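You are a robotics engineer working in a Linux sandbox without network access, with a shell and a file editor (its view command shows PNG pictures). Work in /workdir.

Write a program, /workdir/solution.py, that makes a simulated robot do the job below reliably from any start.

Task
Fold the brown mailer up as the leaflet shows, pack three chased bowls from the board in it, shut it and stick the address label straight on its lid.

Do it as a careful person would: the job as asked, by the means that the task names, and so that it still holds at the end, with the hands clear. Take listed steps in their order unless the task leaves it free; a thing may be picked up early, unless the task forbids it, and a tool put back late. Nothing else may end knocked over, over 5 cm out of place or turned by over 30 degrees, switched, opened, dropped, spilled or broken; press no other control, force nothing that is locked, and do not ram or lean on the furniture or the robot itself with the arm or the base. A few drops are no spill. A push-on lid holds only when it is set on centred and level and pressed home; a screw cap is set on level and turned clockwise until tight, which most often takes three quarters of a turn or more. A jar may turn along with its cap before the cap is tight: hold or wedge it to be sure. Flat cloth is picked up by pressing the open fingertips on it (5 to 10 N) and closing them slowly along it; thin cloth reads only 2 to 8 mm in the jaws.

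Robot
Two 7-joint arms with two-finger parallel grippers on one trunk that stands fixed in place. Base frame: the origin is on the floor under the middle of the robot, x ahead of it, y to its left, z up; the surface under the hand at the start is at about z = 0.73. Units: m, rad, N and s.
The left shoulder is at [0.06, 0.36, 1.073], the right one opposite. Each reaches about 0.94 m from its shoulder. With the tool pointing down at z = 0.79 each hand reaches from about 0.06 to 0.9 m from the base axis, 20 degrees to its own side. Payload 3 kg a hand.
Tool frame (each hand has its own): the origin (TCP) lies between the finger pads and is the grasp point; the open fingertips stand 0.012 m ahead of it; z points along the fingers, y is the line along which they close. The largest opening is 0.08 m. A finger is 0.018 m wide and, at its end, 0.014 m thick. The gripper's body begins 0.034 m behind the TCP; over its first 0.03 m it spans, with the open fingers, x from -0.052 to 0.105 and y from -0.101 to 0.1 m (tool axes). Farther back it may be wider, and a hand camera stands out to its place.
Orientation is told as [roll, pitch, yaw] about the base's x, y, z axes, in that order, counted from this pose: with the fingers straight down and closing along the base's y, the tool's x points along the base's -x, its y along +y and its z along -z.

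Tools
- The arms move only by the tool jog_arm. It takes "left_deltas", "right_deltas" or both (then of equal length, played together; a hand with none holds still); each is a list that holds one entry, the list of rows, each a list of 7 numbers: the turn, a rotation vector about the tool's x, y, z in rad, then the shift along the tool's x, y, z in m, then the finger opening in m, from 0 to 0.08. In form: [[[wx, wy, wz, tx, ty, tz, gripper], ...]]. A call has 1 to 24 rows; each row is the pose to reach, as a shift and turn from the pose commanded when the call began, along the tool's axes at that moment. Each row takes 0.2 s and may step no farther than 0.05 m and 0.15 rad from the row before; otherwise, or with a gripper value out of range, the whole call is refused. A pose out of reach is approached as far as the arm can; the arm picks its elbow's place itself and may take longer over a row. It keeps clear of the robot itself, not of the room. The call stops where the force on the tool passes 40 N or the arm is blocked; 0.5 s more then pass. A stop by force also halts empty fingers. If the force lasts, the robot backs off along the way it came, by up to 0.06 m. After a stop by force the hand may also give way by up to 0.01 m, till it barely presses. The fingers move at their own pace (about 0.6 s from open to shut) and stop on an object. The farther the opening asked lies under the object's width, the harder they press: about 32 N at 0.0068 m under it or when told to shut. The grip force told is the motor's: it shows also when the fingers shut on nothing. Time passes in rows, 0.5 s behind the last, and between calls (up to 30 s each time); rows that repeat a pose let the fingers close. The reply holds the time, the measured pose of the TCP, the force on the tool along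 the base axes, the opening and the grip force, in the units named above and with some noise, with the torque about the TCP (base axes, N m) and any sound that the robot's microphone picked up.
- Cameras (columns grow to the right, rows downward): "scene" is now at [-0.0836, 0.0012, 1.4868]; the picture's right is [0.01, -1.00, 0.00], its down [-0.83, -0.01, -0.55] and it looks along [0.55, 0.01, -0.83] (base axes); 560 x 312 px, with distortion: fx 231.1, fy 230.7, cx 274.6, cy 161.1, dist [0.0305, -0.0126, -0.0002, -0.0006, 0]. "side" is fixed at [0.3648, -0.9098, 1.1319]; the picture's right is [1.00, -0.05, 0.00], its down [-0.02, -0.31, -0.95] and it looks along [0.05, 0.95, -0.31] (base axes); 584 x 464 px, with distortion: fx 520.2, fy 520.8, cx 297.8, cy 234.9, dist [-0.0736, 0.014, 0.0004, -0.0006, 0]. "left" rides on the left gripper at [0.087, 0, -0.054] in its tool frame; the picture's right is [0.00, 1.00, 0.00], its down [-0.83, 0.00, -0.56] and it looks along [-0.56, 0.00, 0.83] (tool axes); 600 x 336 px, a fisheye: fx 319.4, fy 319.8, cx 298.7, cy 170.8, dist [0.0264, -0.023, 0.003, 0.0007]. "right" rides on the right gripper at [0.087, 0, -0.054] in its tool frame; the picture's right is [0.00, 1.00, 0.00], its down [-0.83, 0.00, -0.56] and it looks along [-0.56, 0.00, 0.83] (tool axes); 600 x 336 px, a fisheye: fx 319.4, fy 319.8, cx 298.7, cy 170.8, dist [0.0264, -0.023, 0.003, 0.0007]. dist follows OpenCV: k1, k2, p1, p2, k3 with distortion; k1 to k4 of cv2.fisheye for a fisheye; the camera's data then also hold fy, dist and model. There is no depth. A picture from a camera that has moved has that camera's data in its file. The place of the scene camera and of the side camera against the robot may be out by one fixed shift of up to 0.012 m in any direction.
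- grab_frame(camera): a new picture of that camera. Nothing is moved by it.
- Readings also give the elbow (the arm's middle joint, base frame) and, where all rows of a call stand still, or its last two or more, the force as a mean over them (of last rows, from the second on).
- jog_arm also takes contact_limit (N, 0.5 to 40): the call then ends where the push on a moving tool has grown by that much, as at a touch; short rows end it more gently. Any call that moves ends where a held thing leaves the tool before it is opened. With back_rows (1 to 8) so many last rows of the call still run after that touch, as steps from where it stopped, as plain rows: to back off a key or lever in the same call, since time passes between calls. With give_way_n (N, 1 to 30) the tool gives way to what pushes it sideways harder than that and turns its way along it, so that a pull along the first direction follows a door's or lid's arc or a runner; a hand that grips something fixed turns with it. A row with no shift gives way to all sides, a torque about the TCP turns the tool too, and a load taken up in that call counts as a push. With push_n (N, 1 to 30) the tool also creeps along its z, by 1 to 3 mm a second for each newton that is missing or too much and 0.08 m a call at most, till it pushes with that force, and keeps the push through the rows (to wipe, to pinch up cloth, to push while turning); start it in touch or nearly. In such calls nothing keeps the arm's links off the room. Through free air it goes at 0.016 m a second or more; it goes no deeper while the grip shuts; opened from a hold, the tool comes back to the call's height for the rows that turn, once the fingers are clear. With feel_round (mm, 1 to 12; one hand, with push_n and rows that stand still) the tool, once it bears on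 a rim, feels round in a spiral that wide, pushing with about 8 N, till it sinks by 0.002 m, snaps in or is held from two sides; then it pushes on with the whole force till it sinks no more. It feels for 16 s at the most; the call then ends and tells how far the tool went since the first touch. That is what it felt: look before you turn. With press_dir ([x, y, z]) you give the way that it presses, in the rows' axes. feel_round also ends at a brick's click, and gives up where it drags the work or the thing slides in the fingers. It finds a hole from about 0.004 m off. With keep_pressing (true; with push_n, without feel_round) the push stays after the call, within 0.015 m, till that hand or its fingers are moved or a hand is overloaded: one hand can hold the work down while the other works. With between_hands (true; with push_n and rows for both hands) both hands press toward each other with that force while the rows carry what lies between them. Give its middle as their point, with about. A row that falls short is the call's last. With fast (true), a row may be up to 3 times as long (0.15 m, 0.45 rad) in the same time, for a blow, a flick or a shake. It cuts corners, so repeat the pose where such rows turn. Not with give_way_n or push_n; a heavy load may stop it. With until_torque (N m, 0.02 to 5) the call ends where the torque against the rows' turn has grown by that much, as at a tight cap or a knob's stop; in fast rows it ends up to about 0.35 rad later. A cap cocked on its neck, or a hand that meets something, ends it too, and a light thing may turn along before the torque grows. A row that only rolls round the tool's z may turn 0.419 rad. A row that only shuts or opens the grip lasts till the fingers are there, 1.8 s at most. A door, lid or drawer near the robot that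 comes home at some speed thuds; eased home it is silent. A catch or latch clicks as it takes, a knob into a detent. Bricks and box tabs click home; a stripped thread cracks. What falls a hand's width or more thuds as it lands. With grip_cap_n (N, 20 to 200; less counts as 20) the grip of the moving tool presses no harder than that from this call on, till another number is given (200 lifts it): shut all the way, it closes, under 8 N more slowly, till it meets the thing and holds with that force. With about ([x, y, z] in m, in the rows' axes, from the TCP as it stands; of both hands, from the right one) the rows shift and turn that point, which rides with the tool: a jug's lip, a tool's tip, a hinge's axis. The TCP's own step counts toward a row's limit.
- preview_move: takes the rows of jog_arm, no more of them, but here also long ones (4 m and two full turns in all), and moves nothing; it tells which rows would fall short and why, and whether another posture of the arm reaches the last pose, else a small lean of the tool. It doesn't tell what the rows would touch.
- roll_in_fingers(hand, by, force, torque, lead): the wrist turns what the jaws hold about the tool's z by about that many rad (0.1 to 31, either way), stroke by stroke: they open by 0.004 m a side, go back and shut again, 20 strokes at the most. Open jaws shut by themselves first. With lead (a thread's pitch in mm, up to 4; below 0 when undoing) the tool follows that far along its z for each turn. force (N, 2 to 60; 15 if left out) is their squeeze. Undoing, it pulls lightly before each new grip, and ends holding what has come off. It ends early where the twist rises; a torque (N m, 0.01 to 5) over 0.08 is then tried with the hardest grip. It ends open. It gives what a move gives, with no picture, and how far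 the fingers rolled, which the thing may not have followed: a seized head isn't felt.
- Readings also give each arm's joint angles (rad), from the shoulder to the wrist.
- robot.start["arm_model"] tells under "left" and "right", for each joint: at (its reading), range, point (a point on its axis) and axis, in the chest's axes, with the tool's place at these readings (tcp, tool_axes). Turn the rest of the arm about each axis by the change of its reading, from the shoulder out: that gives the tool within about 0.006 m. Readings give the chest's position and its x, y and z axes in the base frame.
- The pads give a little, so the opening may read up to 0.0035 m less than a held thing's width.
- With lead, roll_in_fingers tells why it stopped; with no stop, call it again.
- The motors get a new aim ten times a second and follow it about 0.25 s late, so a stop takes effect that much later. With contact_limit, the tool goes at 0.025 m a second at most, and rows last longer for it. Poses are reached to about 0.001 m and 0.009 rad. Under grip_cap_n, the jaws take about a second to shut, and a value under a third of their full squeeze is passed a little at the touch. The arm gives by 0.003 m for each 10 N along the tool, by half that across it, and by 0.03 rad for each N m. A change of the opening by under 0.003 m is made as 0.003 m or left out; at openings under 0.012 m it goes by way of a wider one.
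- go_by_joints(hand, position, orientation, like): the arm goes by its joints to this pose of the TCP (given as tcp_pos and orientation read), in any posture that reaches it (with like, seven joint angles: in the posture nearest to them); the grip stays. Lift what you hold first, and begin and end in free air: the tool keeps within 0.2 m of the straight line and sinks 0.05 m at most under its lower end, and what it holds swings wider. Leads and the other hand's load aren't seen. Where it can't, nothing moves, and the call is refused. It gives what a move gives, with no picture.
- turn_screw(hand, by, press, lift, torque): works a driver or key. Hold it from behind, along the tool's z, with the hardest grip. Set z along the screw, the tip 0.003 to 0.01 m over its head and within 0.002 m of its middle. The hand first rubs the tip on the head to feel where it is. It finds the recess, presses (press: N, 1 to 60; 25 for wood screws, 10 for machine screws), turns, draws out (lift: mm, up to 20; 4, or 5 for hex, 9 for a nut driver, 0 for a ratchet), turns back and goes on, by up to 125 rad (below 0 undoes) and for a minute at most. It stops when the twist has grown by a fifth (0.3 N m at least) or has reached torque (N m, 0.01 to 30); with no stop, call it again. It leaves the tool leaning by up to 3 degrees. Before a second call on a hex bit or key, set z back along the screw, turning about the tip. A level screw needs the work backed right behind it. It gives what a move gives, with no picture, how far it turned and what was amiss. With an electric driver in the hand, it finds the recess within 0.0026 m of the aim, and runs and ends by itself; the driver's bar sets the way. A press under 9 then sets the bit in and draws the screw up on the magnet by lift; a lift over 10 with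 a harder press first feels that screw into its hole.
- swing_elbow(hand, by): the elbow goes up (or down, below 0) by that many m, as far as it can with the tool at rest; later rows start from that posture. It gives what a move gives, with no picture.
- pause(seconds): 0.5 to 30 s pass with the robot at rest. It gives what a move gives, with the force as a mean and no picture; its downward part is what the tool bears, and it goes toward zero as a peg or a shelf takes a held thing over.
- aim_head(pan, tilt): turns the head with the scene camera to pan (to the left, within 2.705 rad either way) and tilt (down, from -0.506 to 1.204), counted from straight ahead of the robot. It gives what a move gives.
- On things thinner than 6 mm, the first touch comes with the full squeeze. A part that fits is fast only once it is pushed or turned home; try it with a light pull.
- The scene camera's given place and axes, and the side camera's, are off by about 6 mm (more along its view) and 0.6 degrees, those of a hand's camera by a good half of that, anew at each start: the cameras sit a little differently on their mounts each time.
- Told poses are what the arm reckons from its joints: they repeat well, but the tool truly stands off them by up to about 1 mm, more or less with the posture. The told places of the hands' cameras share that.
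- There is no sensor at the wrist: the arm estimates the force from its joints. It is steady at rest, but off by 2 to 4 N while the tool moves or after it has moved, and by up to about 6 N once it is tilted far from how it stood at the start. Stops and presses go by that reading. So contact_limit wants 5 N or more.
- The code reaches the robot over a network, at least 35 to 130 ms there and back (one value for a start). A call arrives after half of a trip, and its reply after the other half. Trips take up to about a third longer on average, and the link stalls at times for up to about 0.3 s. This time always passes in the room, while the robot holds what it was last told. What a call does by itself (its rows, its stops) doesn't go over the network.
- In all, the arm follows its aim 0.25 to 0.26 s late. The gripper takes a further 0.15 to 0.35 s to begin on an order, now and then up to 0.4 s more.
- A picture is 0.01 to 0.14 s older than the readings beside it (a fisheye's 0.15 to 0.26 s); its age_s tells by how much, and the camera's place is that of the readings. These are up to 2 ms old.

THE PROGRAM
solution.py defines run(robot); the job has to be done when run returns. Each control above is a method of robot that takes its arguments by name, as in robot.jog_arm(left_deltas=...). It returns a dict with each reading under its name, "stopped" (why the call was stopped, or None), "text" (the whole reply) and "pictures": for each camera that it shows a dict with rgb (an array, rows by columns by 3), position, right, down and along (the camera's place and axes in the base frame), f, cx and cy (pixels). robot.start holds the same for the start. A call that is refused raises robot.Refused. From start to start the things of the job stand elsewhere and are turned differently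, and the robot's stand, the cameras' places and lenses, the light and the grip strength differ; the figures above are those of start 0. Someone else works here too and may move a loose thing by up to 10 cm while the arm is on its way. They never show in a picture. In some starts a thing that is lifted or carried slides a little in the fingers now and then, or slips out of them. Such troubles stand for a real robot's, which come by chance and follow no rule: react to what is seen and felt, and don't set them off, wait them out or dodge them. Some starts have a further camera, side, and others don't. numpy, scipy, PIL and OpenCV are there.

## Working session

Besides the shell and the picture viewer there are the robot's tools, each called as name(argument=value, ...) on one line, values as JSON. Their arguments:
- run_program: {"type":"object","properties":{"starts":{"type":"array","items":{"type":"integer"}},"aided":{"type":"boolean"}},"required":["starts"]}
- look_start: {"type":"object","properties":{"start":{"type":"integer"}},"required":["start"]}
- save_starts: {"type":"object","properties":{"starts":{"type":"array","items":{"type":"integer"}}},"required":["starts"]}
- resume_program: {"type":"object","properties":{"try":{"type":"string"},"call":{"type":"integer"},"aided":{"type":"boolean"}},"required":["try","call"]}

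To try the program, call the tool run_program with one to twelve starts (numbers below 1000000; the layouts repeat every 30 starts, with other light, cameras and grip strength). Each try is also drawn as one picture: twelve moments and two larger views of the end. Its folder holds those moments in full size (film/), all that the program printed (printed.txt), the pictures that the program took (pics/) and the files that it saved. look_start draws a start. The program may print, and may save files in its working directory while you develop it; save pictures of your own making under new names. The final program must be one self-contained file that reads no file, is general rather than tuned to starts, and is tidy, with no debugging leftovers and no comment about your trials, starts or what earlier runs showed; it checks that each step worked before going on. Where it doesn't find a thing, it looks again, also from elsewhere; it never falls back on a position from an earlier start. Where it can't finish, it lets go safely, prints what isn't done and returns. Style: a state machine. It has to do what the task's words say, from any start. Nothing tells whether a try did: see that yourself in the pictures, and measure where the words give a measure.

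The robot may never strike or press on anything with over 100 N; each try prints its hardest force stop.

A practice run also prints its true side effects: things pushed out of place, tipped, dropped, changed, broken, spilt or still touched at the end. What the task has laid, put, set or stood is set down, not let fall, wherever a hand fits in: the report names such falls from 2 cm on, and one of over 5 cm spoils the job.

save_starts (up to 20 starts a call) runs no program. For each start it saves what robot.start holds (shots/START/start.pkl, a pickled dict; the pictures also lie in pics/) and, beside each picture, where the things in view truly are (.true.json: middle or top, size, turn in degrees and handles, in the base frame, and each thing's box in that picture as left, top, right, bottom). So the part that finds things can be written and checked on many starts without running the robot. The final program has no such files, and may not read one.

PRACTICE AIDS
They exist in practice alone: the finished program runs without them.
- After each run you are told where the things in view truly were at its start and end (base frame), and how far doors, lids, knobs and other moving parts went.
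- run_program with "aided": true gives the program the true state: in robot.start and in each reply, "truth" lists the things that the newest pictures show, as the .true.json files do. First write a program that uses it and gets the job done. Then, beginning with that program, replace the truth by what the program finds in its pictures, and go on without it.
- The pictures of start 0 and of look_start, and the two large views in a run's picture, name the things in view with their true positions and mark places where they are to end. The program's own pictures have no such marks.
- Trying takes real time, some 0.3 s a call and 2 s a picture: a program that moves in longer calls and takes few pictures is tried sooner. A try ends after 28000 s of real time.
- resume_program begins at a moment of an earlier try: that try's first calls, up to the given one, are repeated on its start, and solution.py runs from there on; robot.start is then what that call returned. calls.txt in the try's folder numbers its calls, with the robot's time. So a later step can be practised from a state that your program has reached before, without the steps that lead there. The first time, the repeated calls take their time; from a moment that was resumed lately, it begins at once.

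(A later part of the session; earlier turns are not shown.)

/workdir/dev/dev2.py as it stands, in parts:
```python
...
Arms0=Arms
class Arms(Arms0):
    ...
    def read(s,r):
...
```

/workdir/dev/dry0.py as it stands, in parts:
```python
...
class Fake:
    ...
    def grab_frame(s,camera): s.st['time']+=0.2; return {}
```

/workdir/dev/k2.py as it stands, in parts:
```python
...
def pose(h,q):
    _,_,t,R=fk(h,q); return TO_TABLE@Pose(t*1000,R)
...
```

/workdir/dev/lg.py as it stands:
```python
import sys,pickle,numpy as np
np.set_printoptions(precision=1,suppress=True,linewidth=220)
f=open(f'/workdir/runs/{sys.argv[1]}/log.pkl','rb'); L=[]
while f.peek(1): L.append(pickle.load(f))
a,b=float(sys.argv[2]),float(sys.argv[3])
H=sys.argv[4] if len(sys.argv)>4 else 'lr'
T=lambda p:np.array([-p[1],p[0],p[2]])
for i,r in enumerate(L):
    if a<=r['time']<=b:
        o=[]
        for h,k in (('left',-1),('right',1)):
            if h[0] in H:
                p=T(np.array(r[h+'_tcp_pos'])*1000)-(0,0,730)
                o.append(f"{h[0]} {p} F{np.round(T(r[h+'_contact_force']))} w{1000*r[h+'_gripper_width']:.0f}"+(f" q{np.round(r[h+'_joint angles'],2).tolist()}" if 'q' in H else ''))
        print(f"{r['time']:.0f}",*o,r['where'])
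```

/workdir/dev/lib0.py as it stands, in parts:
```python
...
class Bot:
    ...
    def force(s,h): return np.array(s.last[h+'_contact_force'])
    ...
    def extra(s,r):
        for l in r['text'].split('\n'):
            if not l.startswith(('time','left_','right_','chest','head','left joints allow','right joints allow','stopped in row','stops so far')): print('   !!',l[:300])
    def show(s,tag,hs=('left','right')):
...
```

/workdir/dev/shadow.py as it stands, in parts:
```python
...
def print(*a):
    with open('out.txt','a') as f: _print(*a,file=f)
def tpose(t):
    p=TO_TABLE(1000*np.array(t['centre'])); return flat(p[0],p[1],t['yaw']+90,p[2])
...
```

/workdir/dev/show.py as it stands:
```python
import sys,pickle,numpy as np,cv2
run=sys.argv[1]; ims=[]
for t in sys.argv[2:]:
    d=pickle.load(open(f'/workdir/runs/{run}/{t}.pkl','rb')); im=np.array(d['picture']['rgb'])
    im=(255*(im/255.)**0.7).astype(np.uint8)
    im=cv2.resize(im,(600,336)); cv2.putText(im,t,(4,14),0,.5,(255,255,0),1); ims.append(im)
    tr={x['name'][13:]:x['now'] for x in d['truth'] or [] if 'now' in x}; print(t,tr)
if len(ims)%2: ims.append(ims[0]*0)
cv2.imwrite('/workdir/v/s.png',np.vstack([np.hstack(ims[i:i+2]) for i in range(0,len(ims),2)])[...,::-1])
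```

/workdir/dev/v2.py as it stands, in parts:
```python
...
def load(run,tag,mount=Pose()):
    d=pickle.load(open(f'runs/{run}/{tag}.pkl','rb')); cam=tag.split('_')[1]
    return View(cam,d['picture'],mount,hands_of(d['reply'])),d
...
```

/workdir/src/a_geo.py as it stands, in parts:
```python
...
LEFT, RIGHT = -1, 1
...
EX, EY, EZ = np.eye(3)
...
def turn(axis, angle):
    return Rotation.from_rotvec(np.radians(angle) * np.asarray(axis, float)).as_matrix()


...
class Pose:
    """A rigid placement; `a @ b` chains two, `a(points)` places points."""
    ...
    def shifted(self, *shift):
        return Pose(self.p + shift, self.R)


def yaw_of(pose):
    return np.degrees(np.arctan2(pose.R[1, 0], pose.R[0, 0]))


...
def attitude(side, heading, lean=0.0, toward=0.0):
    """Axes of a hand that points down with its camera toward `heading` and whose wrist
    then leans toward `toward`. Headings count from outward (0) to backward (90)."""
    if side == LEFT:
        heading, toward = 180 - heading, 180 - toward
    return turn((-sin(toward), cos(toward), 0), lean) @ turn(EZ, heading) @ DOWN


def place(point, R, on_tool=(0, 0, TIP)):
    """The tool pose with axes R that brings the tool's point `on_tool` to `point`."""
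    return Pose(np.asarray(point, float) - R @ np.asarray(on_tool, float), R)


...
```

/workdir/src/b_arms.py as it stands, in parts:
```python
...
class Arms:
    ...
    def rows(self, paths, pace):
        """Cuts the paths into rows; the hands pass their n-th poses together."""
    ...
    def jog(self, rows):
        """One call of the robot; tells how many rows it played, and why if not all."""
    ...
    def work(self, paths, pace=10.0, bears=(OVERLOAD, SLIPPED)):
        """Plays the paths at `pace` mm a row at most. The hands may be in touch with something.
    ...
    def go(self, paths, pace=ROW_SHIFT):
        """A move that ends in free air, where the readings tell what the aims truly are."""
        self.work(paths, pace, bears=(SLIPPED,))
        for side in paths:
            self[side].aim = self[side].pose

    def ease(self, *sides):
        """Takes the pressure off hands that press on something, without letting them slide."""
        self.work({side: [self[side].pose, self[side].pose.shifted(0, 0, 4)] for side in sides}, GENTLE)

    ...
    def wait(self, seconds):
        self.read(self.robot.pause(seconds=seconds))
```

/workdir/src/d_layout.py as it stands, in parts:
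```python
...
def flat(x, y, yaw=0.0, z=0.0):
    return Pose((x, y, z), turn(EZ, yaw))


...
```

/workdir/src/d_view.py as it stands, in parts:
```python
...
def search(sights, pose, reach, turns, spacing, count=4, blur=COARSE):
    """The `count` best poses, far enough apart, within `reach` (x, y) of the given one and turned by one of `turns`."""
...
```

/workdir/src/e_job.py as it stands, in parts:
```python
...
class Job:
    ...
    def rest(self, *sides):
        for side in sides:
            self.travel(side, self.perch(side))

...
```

```bash
cd /workdir; for r in 067_start0 067_start21 067_start12; do echo == $r; grep -h -E '!!|<[0-9]+ t' runs/$r/printed.txt | sed -e 's/the force on the tool passed its limit at//; s/(the readings.* t=/ t=/; s/stopped in//' | cut -c1-110; done; python3 dev/lg.py 067_start0 40 52; ls runs | tr '\n' ' '
```

```text
== 067_start0
   <9 t35> M=-5,393,37 d=0,0,0 e=0,0,0 q1.6
   <11 t54> M=3,311,7 d=3,16,7 e=1,0,0 q1.6
   !!  row 5 (right hand):  40 N  t=60 slide:10<bring_to_edge:7
   !!  row 2 (right hand):  59 N  t=62 slide:11<bring_to_edge:7
   !!  row 3 (left hand):  40 N  t=62 slide:11<bring_to_edge:7
   !!  row 6 (left hand):  40 N  t=64 slide:11<bring_to_edge:7
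   !!  row 6 (left hand):  53 N  t=66 slide:11<bring_to_edge:7
   <13 t78> M=3,327,7 d=2,15,-0 e=1,-0,0 q1.6 F=1 LFE=-1(0) RFE=0(0)
   !!  row 2 (right hand):  56 N  t=85 slide:11<bring_to_edge:7
   !!  row 4 (right hand):  51 N  t=86 slide:11<bring_to_edge:7
   !!  row 6 (left hand):  54 N  t=88 slide:11<bring_to_edge:7
   !!  row 3 (right hand):  40 N  t=89 slide:11<bring_to_edge:7
   <15 t100> M=3,343,6 d=2,16,-1 e=1,0,-0 q1.6 F=1 LFE=0(0) RFE=0(0)
   !!  row 3 (left hand):  54 N  t=107 slide:11<bring_to_edge:7
   <17 t118> M=1,305,2 d=1,9,2 e=0,-0,0 q1.5
   !! left hand out of reach, approached as far as the arm can: row 6 (row 6: the arm would meet the robot's b
   <19 t157> M=1,305,2 d=0,0,0 e=0,-0,0 q1.6 F=1 LFE=-1(0) RFE=0(0)
== 067_start21
   <9 t35> M=-128,616,11 d=1,-0,-0 e=2,0,-0 q1.5
   <11 t50> M=-60,586,4 d=-7,11,4 e=2,0,0 q1.5
   <13 t66> M=-54,580,1 d=-1,3,1 e=2,1,-1 q1.5
   !!  row 18 (right hand):  40 N  t=86 lift_front:10
   !!  row 4 (right hand):  42 N  t=91 lift_front:11
   <15 t112> M=-53,635,-7 d=2,56,-8 e=2,1,-1 q1.3 F=54(55) LFE=1(0) RFE=0(0)
   <17 t129> M=-54,585,-2 d=-2,10,-2 e=2,1,-1 q1.5
   <19 t173> M=-54,608,-5 d=-1,23,-3 e=2,1,-1 q1.4 F=87(86) LFE=-12(-11) RFE=-11(-11)
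== 067_start12
   <9 t35> M=-64,570,-3 d=-0,0,-0 e=-1,-1,-0 q1.5
   <11 t52> M=-10,508,1 d=-6,14,1 e=-1,-0,0 q1.5
   <13 t68> M=-5,498,0 d=-1,3,0 e=-0,-0,0 q1.4
   !!  row 6 (right hand):  40 N  t=85 lift_front:10
   <15 t112> M=-7,504,-2 d=-2,6,-2 e=-1,-0,0 q1.4 F=-1(0) LFE=-1(0) RFE=0(0)
   !!  row 3 (right hand):  40 N  t=136 lift_front:10
   <17 t159> M=-3,561,-7 d=2,57,-5 e=-0,-0,-0 q1.2 F=54(56) LFE=-2(0) RFE=-1(-0)
   <19 t175> M=-6,506,-1 d=-2,13,-1 e=-1,0,-0 q1.3
   <21 t191> M=-5,499,-0 d=-0,4,-0 e=-1,-0,1 q1.3
   !!  row 22 (right hand):  40 N  t=211 lift_front:10
   <23 t235> M=0,560,-5 d=5,61,-4 e=-1,0,0 q1.3 F=49(51) LFE=-1(0) RFE=-1(-0)
40 l [-102.3  380.7   14.9] F[-2. -3. 14.] w0 r [ 68.7 437.7  14.9] F[ 3. -2. 10.] w0 slide:10<bring_to_edge:7
46 l [-86.7 345.6  15.1] F[-7.  1. 15.] w0 r [ 85.6 289.2  14.9] F[ 2.  5. 10.] w0 slide:11<bring_to_edge:7
47 l [-87.1 345.3  18.5] F[-2. -0. -0.] w0 r [ 85.4 288.9  18.6] F[ 0.  1. -1.] w0 slide:12<bring_to_edge:7
49 l [-85.6 344.6  71.4] F[-2.  0. -1.] w0 r [ 85.3 287.9  71.7] F[0. 0. 0.] w0 slide:14<bring_to_edge:7
51 l [-85.5 344.5  71.4] F[-0.  1. -0.] w0 r [159.9 335.7 247.4] F[0. 0. 1.] w0 rest:2<look:3
003_start0 004_start19 005_start19 006_start19 007_start19 008_start19 009_start19 010_start19 011_start19 012_start19 013_start19 014_start19 015_start19 016_start19 017_start19 018_start19 019_start19 020_start14 020_start28 020_start4 021_start19 022_start19 023_start19 024_start19 025_start19 026_start19 027_start19 028_start19 029_start19 030_start19 031_start19 032_start19 033_start19 034_start19 035_start19 036_start19 037_start19 038_start19 039_start19 040_start19 041_start49 042_start49 043_start49 044_start49 045_start49 046_start49 047_start49 048_start49 049_start49 050_start49 051_start49 052_start49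 053_start49 054_start49 055_start19 056_start19 057_start19 058_start19 059_start19 060_start19 061_start19 062_start19 063_start19 064_start19 065_start19 066_start19 067_start0 067_start12 067_start21 067_start7 068_start12 069_start12 070_start0 071_start0 071_start14 071_start19 071_start2 071_start21 071_start7 
```

```bash
cd /workdir; cat dev/x2.py; cat dev/x1.py | head -40; tail -3 runs/071_start7/calls.txt | cut -c1-150; python3 dev/show.py 071_start14 p02_left p03_right p06_left p07_right
```

```text
def run(robot):
    job=Job(robot); A=job.arms; h=A[LEFT]
    job.go({RIGHT:[place((330,400,300),attitude(RIGHT,-90))]})
    def limit(x,z,R):
        job.travel(LEFT,place((x,270,z+110),R)); job.go({LEFT:[0,place((x,270,z+100),R)]})
        rows=[h.row(place((x,y,z),R),0) for y in range(230,120,-5)]
        t=robot.preview_move(left_deltas=[rows])['text']; m=re.search(r'row (\d+)',t)
        return (230-5*(int(m[1])-1), t[m.start():m.start()+50]) if m else 'ok'
    for x,hd,lean,z in ((-28,-90,10,-12),(-28,-90,10,20),(-28,-90,0,-12),(-28,-90,26,20),(-28,-60,10,-12),(-28,-45,10,-12),(-80,-90,10,-12),(-28,-120,10,-12),(-70,0,0,25)):
        print(x,hd,lean,z,limit(x,z,attitude(LEFT,hd,lean,-90)))
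def run(robot):
    job=Job(robot); job.survey(); A=job.arms; A.read=lambda r:Arms0.read(A,r); B=job.box; B=flat(B.p[0],B.p[1],yaw_of(B))
    def drag(name,R,op,over,x=40,pace=3):
        low=min((R@np.array([u,v,0]))[2] for u in(-9,9) for v in (-op/2-14,op/2+14)); z=3.3-low-over
        P=lambda y,h=0:B@place((x,y,z+h),R); Q=lambda h:B@place((-120,0,1.5+h),attitude(LEFT,0))
        job.travel(RIGHT,P(10,70)); job.travel(LEFT,Q(70).shifted(-70,0,0)); job.go({RIGHT:[op,P(10,14)],LEFT:[0,Q(14).shifted(-70,0,0)]},20)
        job.work({LEFT:[Q(0).shifted(-70,0,0).shifted(0,0,0)]},3); stops=[]; F=[]
        for k in range(6):
            a,b=(10,-25) if k%2==0 else (-25,10)
            for path in ([P(a)],[P(b)]):
                n,t=A.jog(A.rows({RIGHT:path},pace))
                if t: stops.append(f"{k}{'sd'[path[0].p[1]!=P(a).p[1]]}{t[t.find('(')+1]}"+re.search(r'at (\d+)',t)[1])
            F.append(round(A[RIGHT].force[2]))
        A.ease(LEFT,RIGHT); job.go({RIGHT:[P(10,60)],LEFT:[Q(60).shifted(-70,0,0)]}); print(name,'over',over,'F',F,'stops',stops,flush=True)
    for over in (2,4,7):
        drag('lean17',attitude(RIGHT,90,17,90),50,over)
        drag('flat',attitude(RIGHT,0),0,over)
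        job.look(); B=job.box
59 110.8 s pause
60 110.8 s grab_frame
61 110.9 s grab_frame
p02_left {'left front ear': -0.0, 'right inner wall': 0.0, 'right front ear': -0.0, 'left inner wall': 0.0, 'left wall top': 0.0, 'right wall top': 0.0, 'left outer wall': -0.0, 'right outer wall': -0.0}
p03_right {'left front ear': -0.0, 'right inner wall': 0.0, 'right front ear': -0.0, 'left inner wall': 0.0, 'left wall top': 0.0, 'right wall top': 0.0, 'left outer wall': -0.0, 'right outer wall': -0.0}
p06_left {'left front ear': -0.0, 'right front ear': -0.0, 'right inner wall': 0.0, 'right wall top': 0.0, 'right outer wall': -0.0, 'left outer wall': -0.0, 'left wall top': 0.0, 'left inner wall': 0.0, 'front wall': 0.0, 'right back ear': 0.0}
p07_right {'left front ear': -0.0, 'right front ear': -0.0, 'right inner wall': 0.0, 'right wall top': 0.0, 'right outer wall': -0.0, 'left outer wall': -0.0, 'left wall top': 0.0, 'left inner wall': 0.0, 'front wall': 0.0, 'right back ear': 0.0}
```

View /workdir/v/s.png

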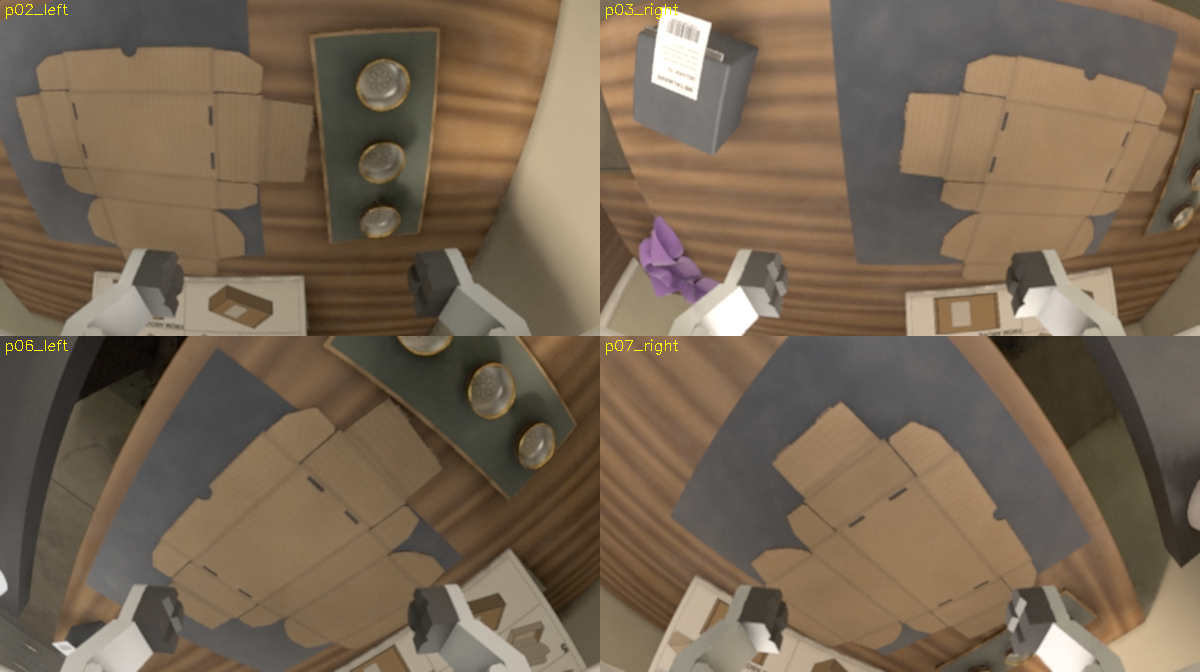

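```bash
cd /workdir; grep -n "arm_model" dev/*.py | head -5; cat > dev/x3.py <<'E'
def run(robot):
    if 'arm_model' not in robot.start: robot.start['arm_model']=pickle.load(open('/workdir/shots/7/start.pkl','rb'))['arm_model']
    job=Job(robot); A=job.arms; A.read=lambda r:Arms0.read(A,r)
    def truth():
        job.scene.box=B0[0]; job.rest(LEFT,RIGHT)
        B=tpose([t for t in robot.grab_frame(camera='scene')['truth']+robot.grab_frame(camera='left')['truth'] if t['name']=='brown mailer'][0]); B.p[2]=0; B0[0]=B; return B
    B0=[flat(2,455,8)]
    def test(name,sides,x,lean,op=0,z=0,rot=-4,y=15,amp=6):
        B=truth(); g=B@Pose((0,y,0),turn(EZ,rot))
        P=lambda dy,h:{s:[op,g@place((s*x,dy,z+h),attitude(s,0,lean))] for s in sides}
        job.go(P(0,90)); job.go(P(0,12)); out=[]
        for k,(dy,pace) in enumerate([(0,3),(amp,1),(0,1),(-amp,1),(0,1),(amp,2),(-amp,2),(0,2)]):
            n,t=A.jog(A.rows(P(dy,0),pace))
            out.append((f"!{t[t.find('(')+1]}{n+1}:"+re.search(r'at (\d+)',t)[1] if t else '')+'('+' '.join(f'{A[s].force[2]:.0f}'+(f'w{A[s].width:.0f}' if abs(A[s].width-op)>1.5 else '') for s in sides)+')')
        A.ease(*sides); job.go(P(0,60)); print(name,f'{B.p[0]:.0f},{B.p[1]:.0f},{yaw_of(B):.0f}',*out)
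    both=(LEFT,RIGHT)
    test('base',both,76,6); test('left',(LEFT,),76,6); test('right',(RIGHT,),76,6)
    test('flat90',both,90,0); test('flat82',both,82,0); test('lean90',both,90,6); test('side130',both,130,0,y=0)
    test('open20',both,76,6,op=20); test('light',both,76,6,z=2.5); test('rot0',both,76,6,rot=0); test('rot-25',both,76,6,rot=-25)
    test('lean15',both,76,15,z=1.5); test('lid',both,70,10,y=170,z=1)
    test('base',both,76,6)
E
dev/mk3 x3.py
```

```text
dev/dev.py:15:    m=S['arm_model'][h]; R=np.eye(3); t=np.array(S['chest position'],float); P=[];A=[]
dev/dev2.py:15:    m=S['arm_model'][h]; R=np.eye(3); t=np.array(S['chest position'],float); P=[];A=[]
dev/dry0.py:17:        s.q={h:np.array(s.st[h+'_joint angles']) for h in HAND.values()}; s.w={h:80 for h in s.q}; s.lim={h:np.array(s.start['arm_model'][h]['range']).T for h in s.q}
dev/kin.py:6:    m=S['arm_model'][h]; R=np.eye(3); t=np.array(S['chest position'],float); P=[];A=[]
dev/t2.py:4:print(S['arm_model']['left']['range'])
```

resume_program(try="071_start7", call=61, aided=true)

```text
start 7: the program ran to its end; ended at 424 s after 231 calls; force stops 44, the hardest at 103 N; side effects: none; picture: runs/072_start7/film.png
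truly, at the start (base frame, m): brown mailer middle [0.562, 0.033, 0.731], turned -54.0 degrees; chased bowl middle [0.448, 0.391, 0.751], turned -89.0 degrees; brown mailer inside top [0.565, 0.035, 0.733], turned -54.0 degrees; chased bowl middle [0.543, 0.392, 0.751], turned -89.0 degrees; chased bowl middle [0.638, 0.394, 0.751], turned -89.0 degrees; address label middle [0.481, -0.311, 0.805], turned -82.0 degrees; brown mailer right inner wall middle [0.673, -0.12, 0.731], turned to 0.0 degrees (shut 90.0, open 0.0); brown mailer right wall top middle [0.656, -0.097, 0.731], turned to 0.0 degrees (shut 90.0, open 0.0); brown mailer right front ear middle [0.567, -0.119, 0.731], turned to -0.0 degrees (shut 90.0, open 0.0); brown mailer right outer wall middle [0.638, -0.073, 0.731], turned to -0.0 degrees (shut 90.0, open 0.0); label feeder middle [0.524, -0.305, 0.767], turned -82.0 degrees; brown mailer right back ear middle [0.704, -0.02, 0.731], turned to 0.0 degrees (shut 90.0, open 0.0); brown mailer front wall middle [0.493, -0.017, 0.731], turned to 0.0 degrees (shut 90.0, open 0.0); board middle [0.543, 0.392, 0.735], turned -89.0 degrees; brown mailer back wall middle [0.631, 0.083, 0.731], turned to -0.0 degrees (shut 90.0, open 0.0); brown mailer right lid wing middle [0.766, 0.043, 0.731], turned to 0.0 degrees (shut 90.0, open 0.0)
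truly, at the end (base frame, m): brown mailer middle [0.456, -0.001, 0.731], turned -83.0 degrees; chased bowl middle [0.448, 0.391, 0.751], turned -89.0 degrees; brown mailer inside top [0.46, -0.001, 0.733], turned -83.0 degrees; chased bowl middle [0.543, 0.392, 0.751], turned -89.0 degrees; chased bowl middle [0.638, 0.394, 0.751], turned -89.0 degrees; address label middle [0.481, -0.311, 0.805], turned -82.0 degrees; brown mailer right outer wall middle [0.471, -0.13, 0.732], turned to 0.5 degrees (shut 90.0, open 0.0); brown mailer left outer wall middle [0.44, 0.128, 0.732], turned to 0.1 degrees (shut 90.0, open 0.0); brown mailer right wall top middle [0.475, -0.16, 0.732], turned to 0.1 degrees (shut 90.0, open 0.0); brown mailer left back ear middle [0.524, 0.134, 0.732], turned to 0.1 degrees (shut 90.0, open 0.0); brown mailer left wall top middle [0.437, 0.157, 0.732], turned to 0.1 degrees (shut 90.0, open 0.0); brown mailer right back ear middle [0.555, -0.116, 0.732], turned to 1.1 degrees (shut 90.0, open 0.0); brown mailer right front ear middle [0.387, -0.136, 0.732], turned to 0.4 degrees (shut 90.0, open 0.0); brown mailer back wall middle [0.541, 0.009, 0.732], turned to 0.0 degrees (shut 90.0, open 0.0); brown mailer left front ear middle [0.357, 0.114, 0.732], turned to 0.1 degrees (shut 90.0, open 0.0); brown mailer right inner wall middle [0.478, -0.189, 0.732], turned to -0.0 degrees (shut 90.0, open 0.0)
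truly, parts that move: brown mailer right inner wall turns from 90 (shut) to 0 (open) degrees: 0 at the start, 0 to 0 on the way, -0 at the end; brown mailer right wall top turns from 90 (shut) to 0 (open) degrees: 0 at the start, 0 to 0.1 on the way, 0.1 at the end; brown mailer right front ear turns from 90 (shut) to 0 (open) degrees: -0 at the start, -0 to 0.4 on the way, 0.4 at the end; brown mailer right outer wall turns from 90 (shut) to 0 (open) degrees: -0 at the start, -0 to 0.9 on the way, 0.5 at the end; brown mailer right back ear turns from 90 (shut) to 0 (open) degrees: 0 at the start, 0 to 1.1 on the way, 1.1 at the end; brown mailer front wall turns from 90 (shut) to 0 (open) degrees: 0 at the start, 0 to 0.9 on the way, 0.9 at the end; brown mailer back wall turns from 90 (shut) to 0 (open) degrees: -0 at the start, -0 to -0 on the way, 0 at the end; brown mailer right lid wing turns from 90 (shut) to 0 (open) degrees: 0 at the start, 0 to 0 on the way, 0 at the end
```

```bash
cd /workdir; cat runs/072*/out.txt
```

```text
base 2,453,9 (10 12) !l4:40(2 0) (11 11) (12 13) (15 12) !l3:78(3 -1) !l5:40(5 -0) (15 8)
left 1,455,8 (14) (14) (11) (12) (14) (14) (12) (12)
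right 1,454,9 (10) (10) (7) (8) (8) (9) (8) (10)
flat90 0,454,8 (10 11) (12 8) (11 7) (11 6) (12 10) (12 10) (11 9) !r3:56(3 0)
flat82 1,454,8 (11 10) !l6:40(1 0) !r7:40(2 -0) !l10:51(2 2) !l5:40(2 1) (14 8) (11 5) (11 8)
lean90 2,452,8 (11 9) (14 7) (10 8) (10 8) (12 12) (10 10) (11 9) (11 12)
side130 3,451,9 (10 8) (11 8) (9 6) (9 7) (10 8) (11 9) (8 7) (10 9)
open20 3,451,9 (11 10) !l3:47(2 4) !l1:40(2 0) !l6:40(1 1) (12 10) !l3:51(5 -1) !r6:40(3 0) (14 10)
light 3,454,9 (7 5) !l6:40(3w10 -0) (6 4) !l6:43(3 1) !r5:40(2 -1) (8 4) (8 5) (9 6)
rot0 3,454,8 (14 7) (15 10) (12 8) !r6:56(3 -1) (13 12) (13 11) !l5:49(6 0) (12 6)
rot-25 3,454,7 !r5:40(4 1) !r7:51(3 -0) !l7:40(3 -0) !r10:52(4 3) !r3:40(3 0) (14 11) (11 11) !r3:49(3 2)
lean15 1,451,7 (14 11) !r5:40(1 5) (12 8) !l2:51(2 -0) (13 7) !r3:103(4 8) !l3:40(7 0) (11 8)
lid 1,452,7 (11 10) (11 9) (9 7) (9 6) (10 8) (11 8) (9 7) (11 9)
base 2,452,7 (15 10) !l3:57(2 2) (14 11) !l5:69(2 -0) (16 8) (16 11) !r4:40(2 -0) !r3:40(0 0)
```

```bash
cd /workdir; python3 dev/lg.py 071_start21 146 168 l | cut -c1-110; python3 dev/lg.py 071_start21 345 360 lrq | cut -c1-230; python3 -c "
import pickle;print(pickle.load(open('shots/0/start.pkl','rb'))['arm_model']['left']['range'])"; python3 dev/lg.py 071_start19 325 351 | cut -c1-150;  python3 dev/show.py 071_start19 p22_left p23_left p24_left p26_left
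```

```text
147 l [-156.3  531.7   60.4] F[-2.  0.  9.] w0 let_go:4<crease_front:13
150 l [-155.7  562.2   45.8] F[-1. -3. 12.] w0 crease_front:14
151 l [-155.7  562.    46. ] F[-2. -2. 11.] w0 crease_front:14
153 l [-155.   567.6   44.3] F[-1. -0.  8.] w0 crease_front:14
154 l [-155.   567.4   44.5] F[-1. -0.  8.] w0 crease_front:14
156 l [-155.3  567.7   39.6] F[-1.  7. 36.] w2 crease_front:14
157 l [-155.4  567.1   36.2] F[ 0. 11. 26.] w2 crease_front:16
158 l [-155.6  566.3   30.4] F[ 1.  8. 29.] w2 bear_down:1<crease_front:17
160 l [-155.6  566.3   30. ] F[ 1.  8. 28.] w2 crease_front:16
161 l [-155.8  566.7   29.8] F[ 0.  8. 33.] w2 bear_down:1<crease_front:17
162 l [-155.8  566.7   29.8] F[ 0.  8. 32.] w2 crease_front:16
163 l [-155.8  566.7   29.6] F[ 1.  8. 33.] w2 bear_down:1<crease_front:17
167 l [-155.9  566.7   29.6] F[ 0.  7. 34.] w2 crease_front:18
345 l [-277.3  542.3   14.9] F[-1. -9. 18.] w50 q[0.15, 0.53, 0.01, 2.37, -0.04, 0.24, -1.38] r [142.4 743.8 188.6] F[2. 0. 0.] w0 q[0.32, 0.6, -0.0, 1.65, -0.08, 0.73, 0.38] push_back_over:7
348 l [-277.3  542.4   14.9] F[-1. -9. 18.] w50 q[0.15, 0.53, 0.02, 2.37, -0.04, 0.24, -1.38] r [-27.4 773.9 137.8] F[ 0.  2. -1.] w0 q[0.52, 1.05, -0.0, 1.0, -0.1, 0.95, 0.57] push_back_over:8
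352 l [-277.2  542.5   14.9] F[-1. -8. 18.] w50 q[0.15, 0.53, 0.02, 2.38, -0.04, 0.24, -1.38] r [-87.9 487.1 160.6] F[1. 1. 1.] w0 q[0.57, 0.61, 0.19, 1.66, 0.18, 1.2, 0.66] push_back_over:9
356 l [-278.4  541.3  234.8] F[-0. -1. -0.] w50 q[0.15, -0.03, 0.02, 2.41, -0.0, 0.76, -1.4] r [-88.2 487.4 160.7] F[ 0. -0.  2.] w0 q[0.57, 0.61, 0.19, 1.66, 0.18, 1.2, 0.66] withdraw:9
358 l [-278.4  541.4  234.6] F[ 0. -1. -0.] w50 q[0.15, -0.03, 0.02, 2.4, -0.0, 0.76, -1.4] r [-88.9 507.3 234.8] F[ 2.  0. -1.] w0 q[0.55, 0.56, 0.19, 1.54, 0.18, 1.37, 0.67] withdraw:9
[[-2.86234, 2.86234], [-1.72788, 1.72788], [-2.86234, 2.86234], [0.10472, 3.03687], [-2.86234, 2.86234], [-0.57596, 3.12414], [-3.64774, 2.07694]]
328 l [-252.3  479.9  116. ] F[-2. -0.  1.] w0 r [ 86.9 444.   40.3] F[ 2. -1. 12.] w3 raise_side:7
329 l [-228.7  499.4   66.5] F[-1.  0.  1.] w0 r [ 86.9 444.   40.2] F[ 2. -1. 12.] w3 raise_side:8
331 l [-229.1  499.4   66.3] F[-1.  0.  1.] w0 r [ 87.4 443.5  83.9] F[ 1.  2. -2.] w3 raise_side:9
332 l [-218.9  500.2   25.7] F[-4.  0.  1.] w0 r [ 88.2 443.8  83.9] F[ 3.  0. -1.] w3 raise_side:10
336 l [-206.7  496.9   29.2] F[-2.  1. -0.] w0 r [ 87.6 444.9  48.6] F[ 7. -7. 34.] w3 raise_side:11
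341 l [-109.9  477.5  107.7] F[-1. -1. -0.] w0 r [ 87.5 445.   48.3] F[ 5. -5. 37.] w3 raise_side:12
343 l [-110.1  477.5  107.7] F[-1. -1. -0.] w0 r [ 87.5 445.   48.2] F[ 4. -4. 34.] w3 raise_side:13
345 l [-191.2  489.4   58.9] F[-1.  0.  1.] w0 r [ 87.5 445.   48.1] F[ 6. -5. 36.] w3 raise_side:14
347 l [-213.1  490.1  108.5] F[-2. -1.  1.] w0 r [ 87.6 445.1  48.1] F[ 6. -4. 34.] w3 raise_side:16
349 l [-184.   442.1  177.5] F[-2.  1.  0.] w0 r [ 87.6 445.1  48. ] F[ 4. -2. 30.] w3 rest:2<look:3
350 l [-154.8  391.8  247. ] F[-0.  0.  0.] w0 r [ 87.6 445.1  47.9] F[ 6. -5. 37.] w3 rest:2<look:3
p22_left {'right front ear': -37.3, 'right outer wall': 0.1, 'front wall': 95.5, 'right wall top': -0.0, 'right inner wall': -0.0, 'right back ear': -12.2, 'back wall': 85.7, 'right lid wing': -1.3, 'lid': 1.3, 'left front ear': -37.3}
p23_left {'right front ear': -37.3, 'front wall': 93.4, 'right outer wall': 0.1, 'right wall top': -0.0, 'right inner wall': -0.0, 'right back ear': -12.2, 'back wall': 78.1, 'right lid wing': -1.3, 'left front ear': 136.9, 'lid': 0.3}
p24_left {'right front ear': -37.3, 'front wall': 92.4, 'right outer wall': 0.3, 'right wall top': -0.0, 'right inner wall': -0.0, 'right back ear': -10.2, 'back wall': 78.1, 'right lid wing': -1.3, 'lid': 0.3, 'left front ear': 81.1}
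p26_left {'right front ear': -37.3, 'front wall': 92.5, 'right outer wall': 0.6, 'right wall top': -0.0, 'right inner wall': -0.0, 'right back ear': -9.1, 'back wall': 78.0, 'right lid wing': -1.3, 'lid': 0.3, 'left front ear': 81.1}
```

View /workdir/v/s.png

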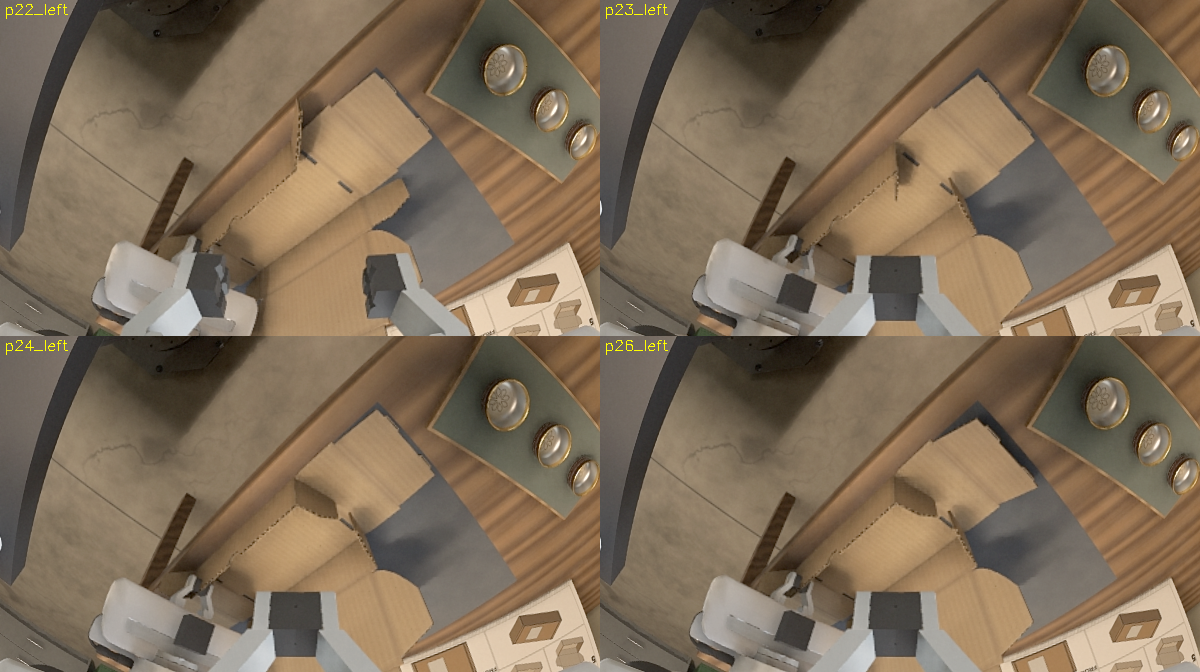

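```bash
cd /workdir; for r in 058 060 066; do python3 - $r <<'E'
import sys,pickle,numpy as np,glob
for p in glob.glob(f'/workdir/runs/{sys.argv[1]}*/log.pkl'):
    f=open(p,'rb'); L=[]
    while f.peek(1):
        x=pickle.load(f); L+=x if isinstance(x,list) else [x]
    print(p,len(L))
    for r in L:
        if 'raise_side' in r.get('where',''):
            print(f"{r['time']:.0f}",*[f"{h[0]} z{1000*r[h+'_tcp_pos'][2]-730:.1f} Fz{r[h+'_contact_force'][2]:.0f} w{1000*r[h+'_gripper_width']:.1f} g{r[h+'_finger_force']:.0f}" for h in ('left','right')],r['where'][:16])
E
done 2>&1 | head -50; python3 - <<'E'
import pickle
f=open('/workdir/runs/071_start19/log.pkl','rb'); L=[]
while f.peek(1): L.append(pickle.load(f))
for r in L:
    if 325<r['time']<392: print(f"{r['time']:.0f}",*[f"{h[0]} z{1000*r[h+'_tcp_pos'][2]-730:.1f} Fz{r[h+'_contact_force'][2]:.0f} w{1000*r[h+'_gripper_width']:.1f} g{r[h+'_finger_force']:.0f}" for h in ('right',)],r['where'][:16],end=' | ')
E
grep -n "" runs/071_start19/calls.txt | awk '$2>323 && $2<337' | cut -c1-60
```

```text
/workdir/runs/058_start19/log.pkl 350
/workdir/runs/060_start19/log.pkl 28
/workdir/runs/066_start19/log.pkl 89
328 r z40.3 Fz12 w2.9 g40 raise_side:7 | 329 r z40.2 Fz12 w2.9 g40 raise_side:8 | 331 r z83.9 Fz-2 w2.8 g40 raise_side:9 | 332 r z83.9 Fz-1 w2.8 g40 raise_side:10 | 336 r z48.6 Fz34 w2.9 g40 raise_side:11 | 341 r z48.3 Fz37 w2.9 g40 raise_side:12 | 343 r z48.2 Fz34 w2.9 g40 raise_side:13 | 345 r z48.1 Fz36 w2.9 g40 raise_side:14 | 347 r z48.1 Fz34 w2.9 g40 raise_side:16 | 349 r z48.0 Fz30 w2.9 g40 rest:2<look:3 | 350 r z47.9 Fz37 w2.9 g40 rest:2<look:3 | 351 r z47.8 Fz36 w2.9 g40 look:4 | 356 r z47.6 Fz29 w2.9 g40 raise_side:7 | 357 r z47.1 Fz33 w2.9 g40 raise_side:8 | 359 r z83.6 Fz-2 w2.8 g40 raise_side:9 | 360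 r z83.5 Fz-2 w2.9 g40 raise_side:10 | 363 r z47.6 Fz34 w2.9 g40 raise_side:11 | 369 r z46.7 Fz34 w2.9 g40 raise_side:12 | 371 r z46.5 Fz26 w2.9 g40 raise_side:13 | 373 r z46.4 Fz32 w2.9 g40 raise_side:14 | 374 r z46.3 Fz27 w2.9 g41 raise_side:16 | 376 r z46.3 Fz27 w2.9 g40 rest:2<look:3 | 377 r z46.2 Fz28 w2.9 g40 rest:2<look:3 | 378 r z46.1 Fz28 w2.9 g40 look:4 | 383 r z45.9 Fz29 w2.9 g40 raise_side:7 | 385 r z45.8 Fz28 w2.9 g40 raise_side:8 | 387 r z83.5 Fz-1 w2.9 g40 raise_side:9 | 388 r z83.5 Fz-0 w2.9 g40 raise_side:10 | 391 r z45.6 Fz35 w2.9 g40 raise_side:11 | 164:164 323.2 s pause
165:165 323.3 s grab_frame
166:166 327.8 s go_by_joints
167:167 328.8 s jog_arm
168:168 331.0 s jog_arm
169:169 332.5 s jog_arm
170:170 335.5 s jog_arm
```

```bash
cd /workdir; cat > dev/x4.py <<'E'
def run(robot):
    job=Job(robot); A=job.arms; A.read=lambda r:Arms0.read(A,r); h=A[RIGHT]; h.opening=0; A[LEFT].opening=0
    def show(tag):
        T={t['name']:t for c in('scene','left','side') for t in robot.grab_frame(camera=c)['truth']}
        print(tag,f'z{h.pose.p[2]:.1f} F{h.force[2]:.0f}',*[f"{n[13:] or 'base'}:{1000*T[n]['centre'][2]-730:.0f}"+(f"t{T[n].get('tilt')}" if len(n)<13 else '') for n in ['brown mailer']+['brown mailer '+k for k in('left inner wall','left outer wall','right outer wall','right inner wall','front wall','back wall')] if n in T],T.get('brown mailer front wall',{}).get('now'))
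    show('start'); p=h.pose
    for dz in (10,20,30,44): job.work({RIGHT:[p.shifted(0,0,dz)]},6); show(dz)
    job.wait(2); show('wait')
    for dz in (30,20,10,5,0): job.work({RIGHT:[p.shifted(0,0,dz)]},6); show(dz)
E
dev/mk3 x4.py; ls runs/071_start19/film | head -20
```

```text
00_0s.png
01_32s.png
02_50s.png
03_75s.png
04_104s.png
05_125s.png
06_156s.png
07_185s.png
08_232s.png
09_289s.png
10_341s.png
11_414s.png
```

resume_program(try="071_start19", call=167, aided=true)

```text
start 19: the program ran to its end; ended at 344 s after 43 calls; force stops 3, the hardest at 40 N; side effects: parcel front is still touched; picture: runs/073_start19/film.png
truly, at the start (base frame, m): brown mailer middle [0.546, 0.001, 0.731], turned -90.0 degrees; chased bowl middle [0.619, 0.35, 0.751], turned -71.0 degrees; brown mailer inside top [0.55, 0.001, 0.733], turned -90.0 degrees; chased bowl middle [0.529, 0.318, 0.751], turned -71.0 degrees; chased bowl middle [0.709, 0.381, 0.751], turned -71.0 degrees; address label middle [0.528, -0.323, 0.805], turned -92.0 degrees; brown mailer right front ear middle [0.462, -0.125, 0.731], turned to -0.0 degrees (shut 90.0, open 0.0); brown mailer front wall middle [0.461, 0.001, 0.731], turned to 0.0 degrees (shut 90.0, open 0.0); brown mailer right outer wall middle [0.546, -0.129, 0.731], turned to -0.0 degrees (shut 90.0, open 0.0); brown mailer right wall top middle [0.546, -0.159, 0.731], turned to 0.0 degrees (shut 90.0, open 0.0); brown mailer right inner wall middle [0.546, -0.188, 0.731], turned to 0.0 degrees (shut 90.0, open 0.0); brown mailer right back ear middle [0.631, -0.125, 0.731], turned to 0.0 degrees (shut 90.0, open 0.0); brown mailer back wall middle [0.632, 0.001, 0.731], turned to -0.0 degrees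 (shut 90.0, open 0.0); brown mailer left front ear middle [0.462, 0.127, 0.731], turned to -0.0 degrees (shut 90.0, open 0.0); brown mailer left outer wall middle [0.546, 0.131, 0.731], turned to -0.0 degrees (shut 90.0, open 0.0); board middle [0.619, 0.35, 0.735], turned -71.0 degrees
truly, at the end (base frame, m): brown mailer middle [0.502, -0.004, 0.732], turned -90.0 degrees; chased bowl middle [0.619, 0.35, 0.751], turned -71.0 degrees; brown mailer inside top [0.506, -0.004, 0.733], turned -90.0 degrees; chased bowl middle [0.529, 0.318, 0.751], turned -71.0 degrees; address label middle [0.528, -0.323, 0.805], turned -92.0 degrees; brown mailer right front ear middle [0.428, -0.124, 0.757], turned to -37.3 degrees (shut 90.0, open 0.0); brown mailer left inner wall middle [0.502, 0.185, 0.732], turned to 0.1 degrees (shut 90.0, open 0.0); brown mailer front wall middle [0.444, -0.004, 0.758], turned to 92.4 degrees (shut 90.0, open 0.0); brown mailer right outer wall middle [0.501, -0.134, 0.732], turned to 0.5 degrees (shut 90.0, open 0.0); brown mailer left wall top middle [0.502, 0.156, 0.732], turned to 0.8 degrees (shut 90.0, open 0.0); brown mailer right wall top middle [0.501, -0.164, 0.732], turned to -0.0 degrees (shut 90.0, open 0.0); brown mailer left outer wall middle [0.502, 0.126, 0.732], turned to -0.1 degrees (shut 90.0, open 0.0); brown mailer right inner wall middle [0.501, -0.193, 0.732], turned to -0.0 degrees (shut 90.0, open 0.0); brown mailer right back ear middle [0.57, -0.13, 0.755], turned to -10.0 degrees (shut 90.0, open 0.0); brown mailer left back ear middle [0.542, 0.103, 0.761], turned to 73.1 degrees (shut 90.0, open 0.0); brown mailer left front ear middle [0.47, 0.1, 0.756], turned to 81.3 degrees (shut 90.0, open 0.0)
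truly, parts that move: brown mailer right front ear turns from 90 (shut) to 0 (open) degrees: -0 at the start, -69.1 to -0 on the way, -37.3 at the end; brown mailer front wall turns from 90 (shut) to 0 (open) degrees: 0 at the start, 0 to 159.6 on the way, 92.4 at the end; brown mailer right outer wall turns from 90 (shut) to 0 (open) degrees: -0 at the start, -0 to 0.5 on the way, 0.5 at the end; brown mailer right wall top turns from 90 (shut) to 0 (open) degrees: 0 at the start, 0 to 0 on the way, -0 at the end; brown mailer right inner wall turns from 90 (shut) to 0 (open) degrees: 0 at the start, 0 to 0 on the way, -0 at the end; brown mailer right back ear turns from 90 (shut) to 0 (open) degrees: 0 at the start, -30.1 to 0.2 on the way, -10 at the end; brown mailer back wall turns from 90 (shut) to 0 (open) degrees: -0 at the start, -0 to 148.8 on the way, 78.2 at the end; brown mailer left front ear turns from 90 (shut) to 0 (open) degrees: -0 at the start, -69.1 to 137.2 on the way, 81.3 at the end
```

```bash
cd /workdir; cat runs/073*/out.txt runs/073*/printed.txt | tail -20
```

```text
start z40.3 F12 base:1t0 left inner wall:2 left outer wall:2 right outer wall:2 right inner wall:2 front wall:28 93.4
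10 z45.8 F-2 base:4t2 left inner wall:4 left outer wall:4 right outer wall:4 right inner wall:4 front wall:32 92.3
20 z56.0 F-2 base:9t7 left inner wall:9 left outer wall:9 right outer wall:9 right inner wall:9 front wall:42 87.9
30 z65.8 F-1 base:14t12 left inner wall:14 left outer wall:14 right outer wall:14 right inner wall:14 front wall:52 83.1
44 z79.9 F-2 base:21t18 left inner wall:21 left outer wall:21 right outer wall:22 right inner wall:22 front wall:66 76.6
wait z79.8 F-2 base:21t18 left inner wall:21 left outer wall:21 right outer wall:22 right inner wall:22 front wall:66 76.6
30 z65.7 F1 base:14t12 left inner wall:15 left outer wall:14 right outer wall:14 right inner wall:14 front wall:52 83.1
20 z56.1 F2 base:9t7 left inner wall:10 left outer wall:9 right outer wall:9 right inner wall:9 front wall:43 87.8
10 z46.1 F2 base:4t2 left inner wall:5 left outer wall:4 right outer wall:4 right inner wall:4 front wall:33 92.3
5 z42.4 F5 base:2t0 left inner wall:2 left outer wall:2 right outer wall:2 right inner wall:3 front wall:29 92.5
0 z41.4 F15 base:2t0 left inner wall:2 left outer wall:2 right outer wall:2 right inner wall:2 front wall:28 92.4
```

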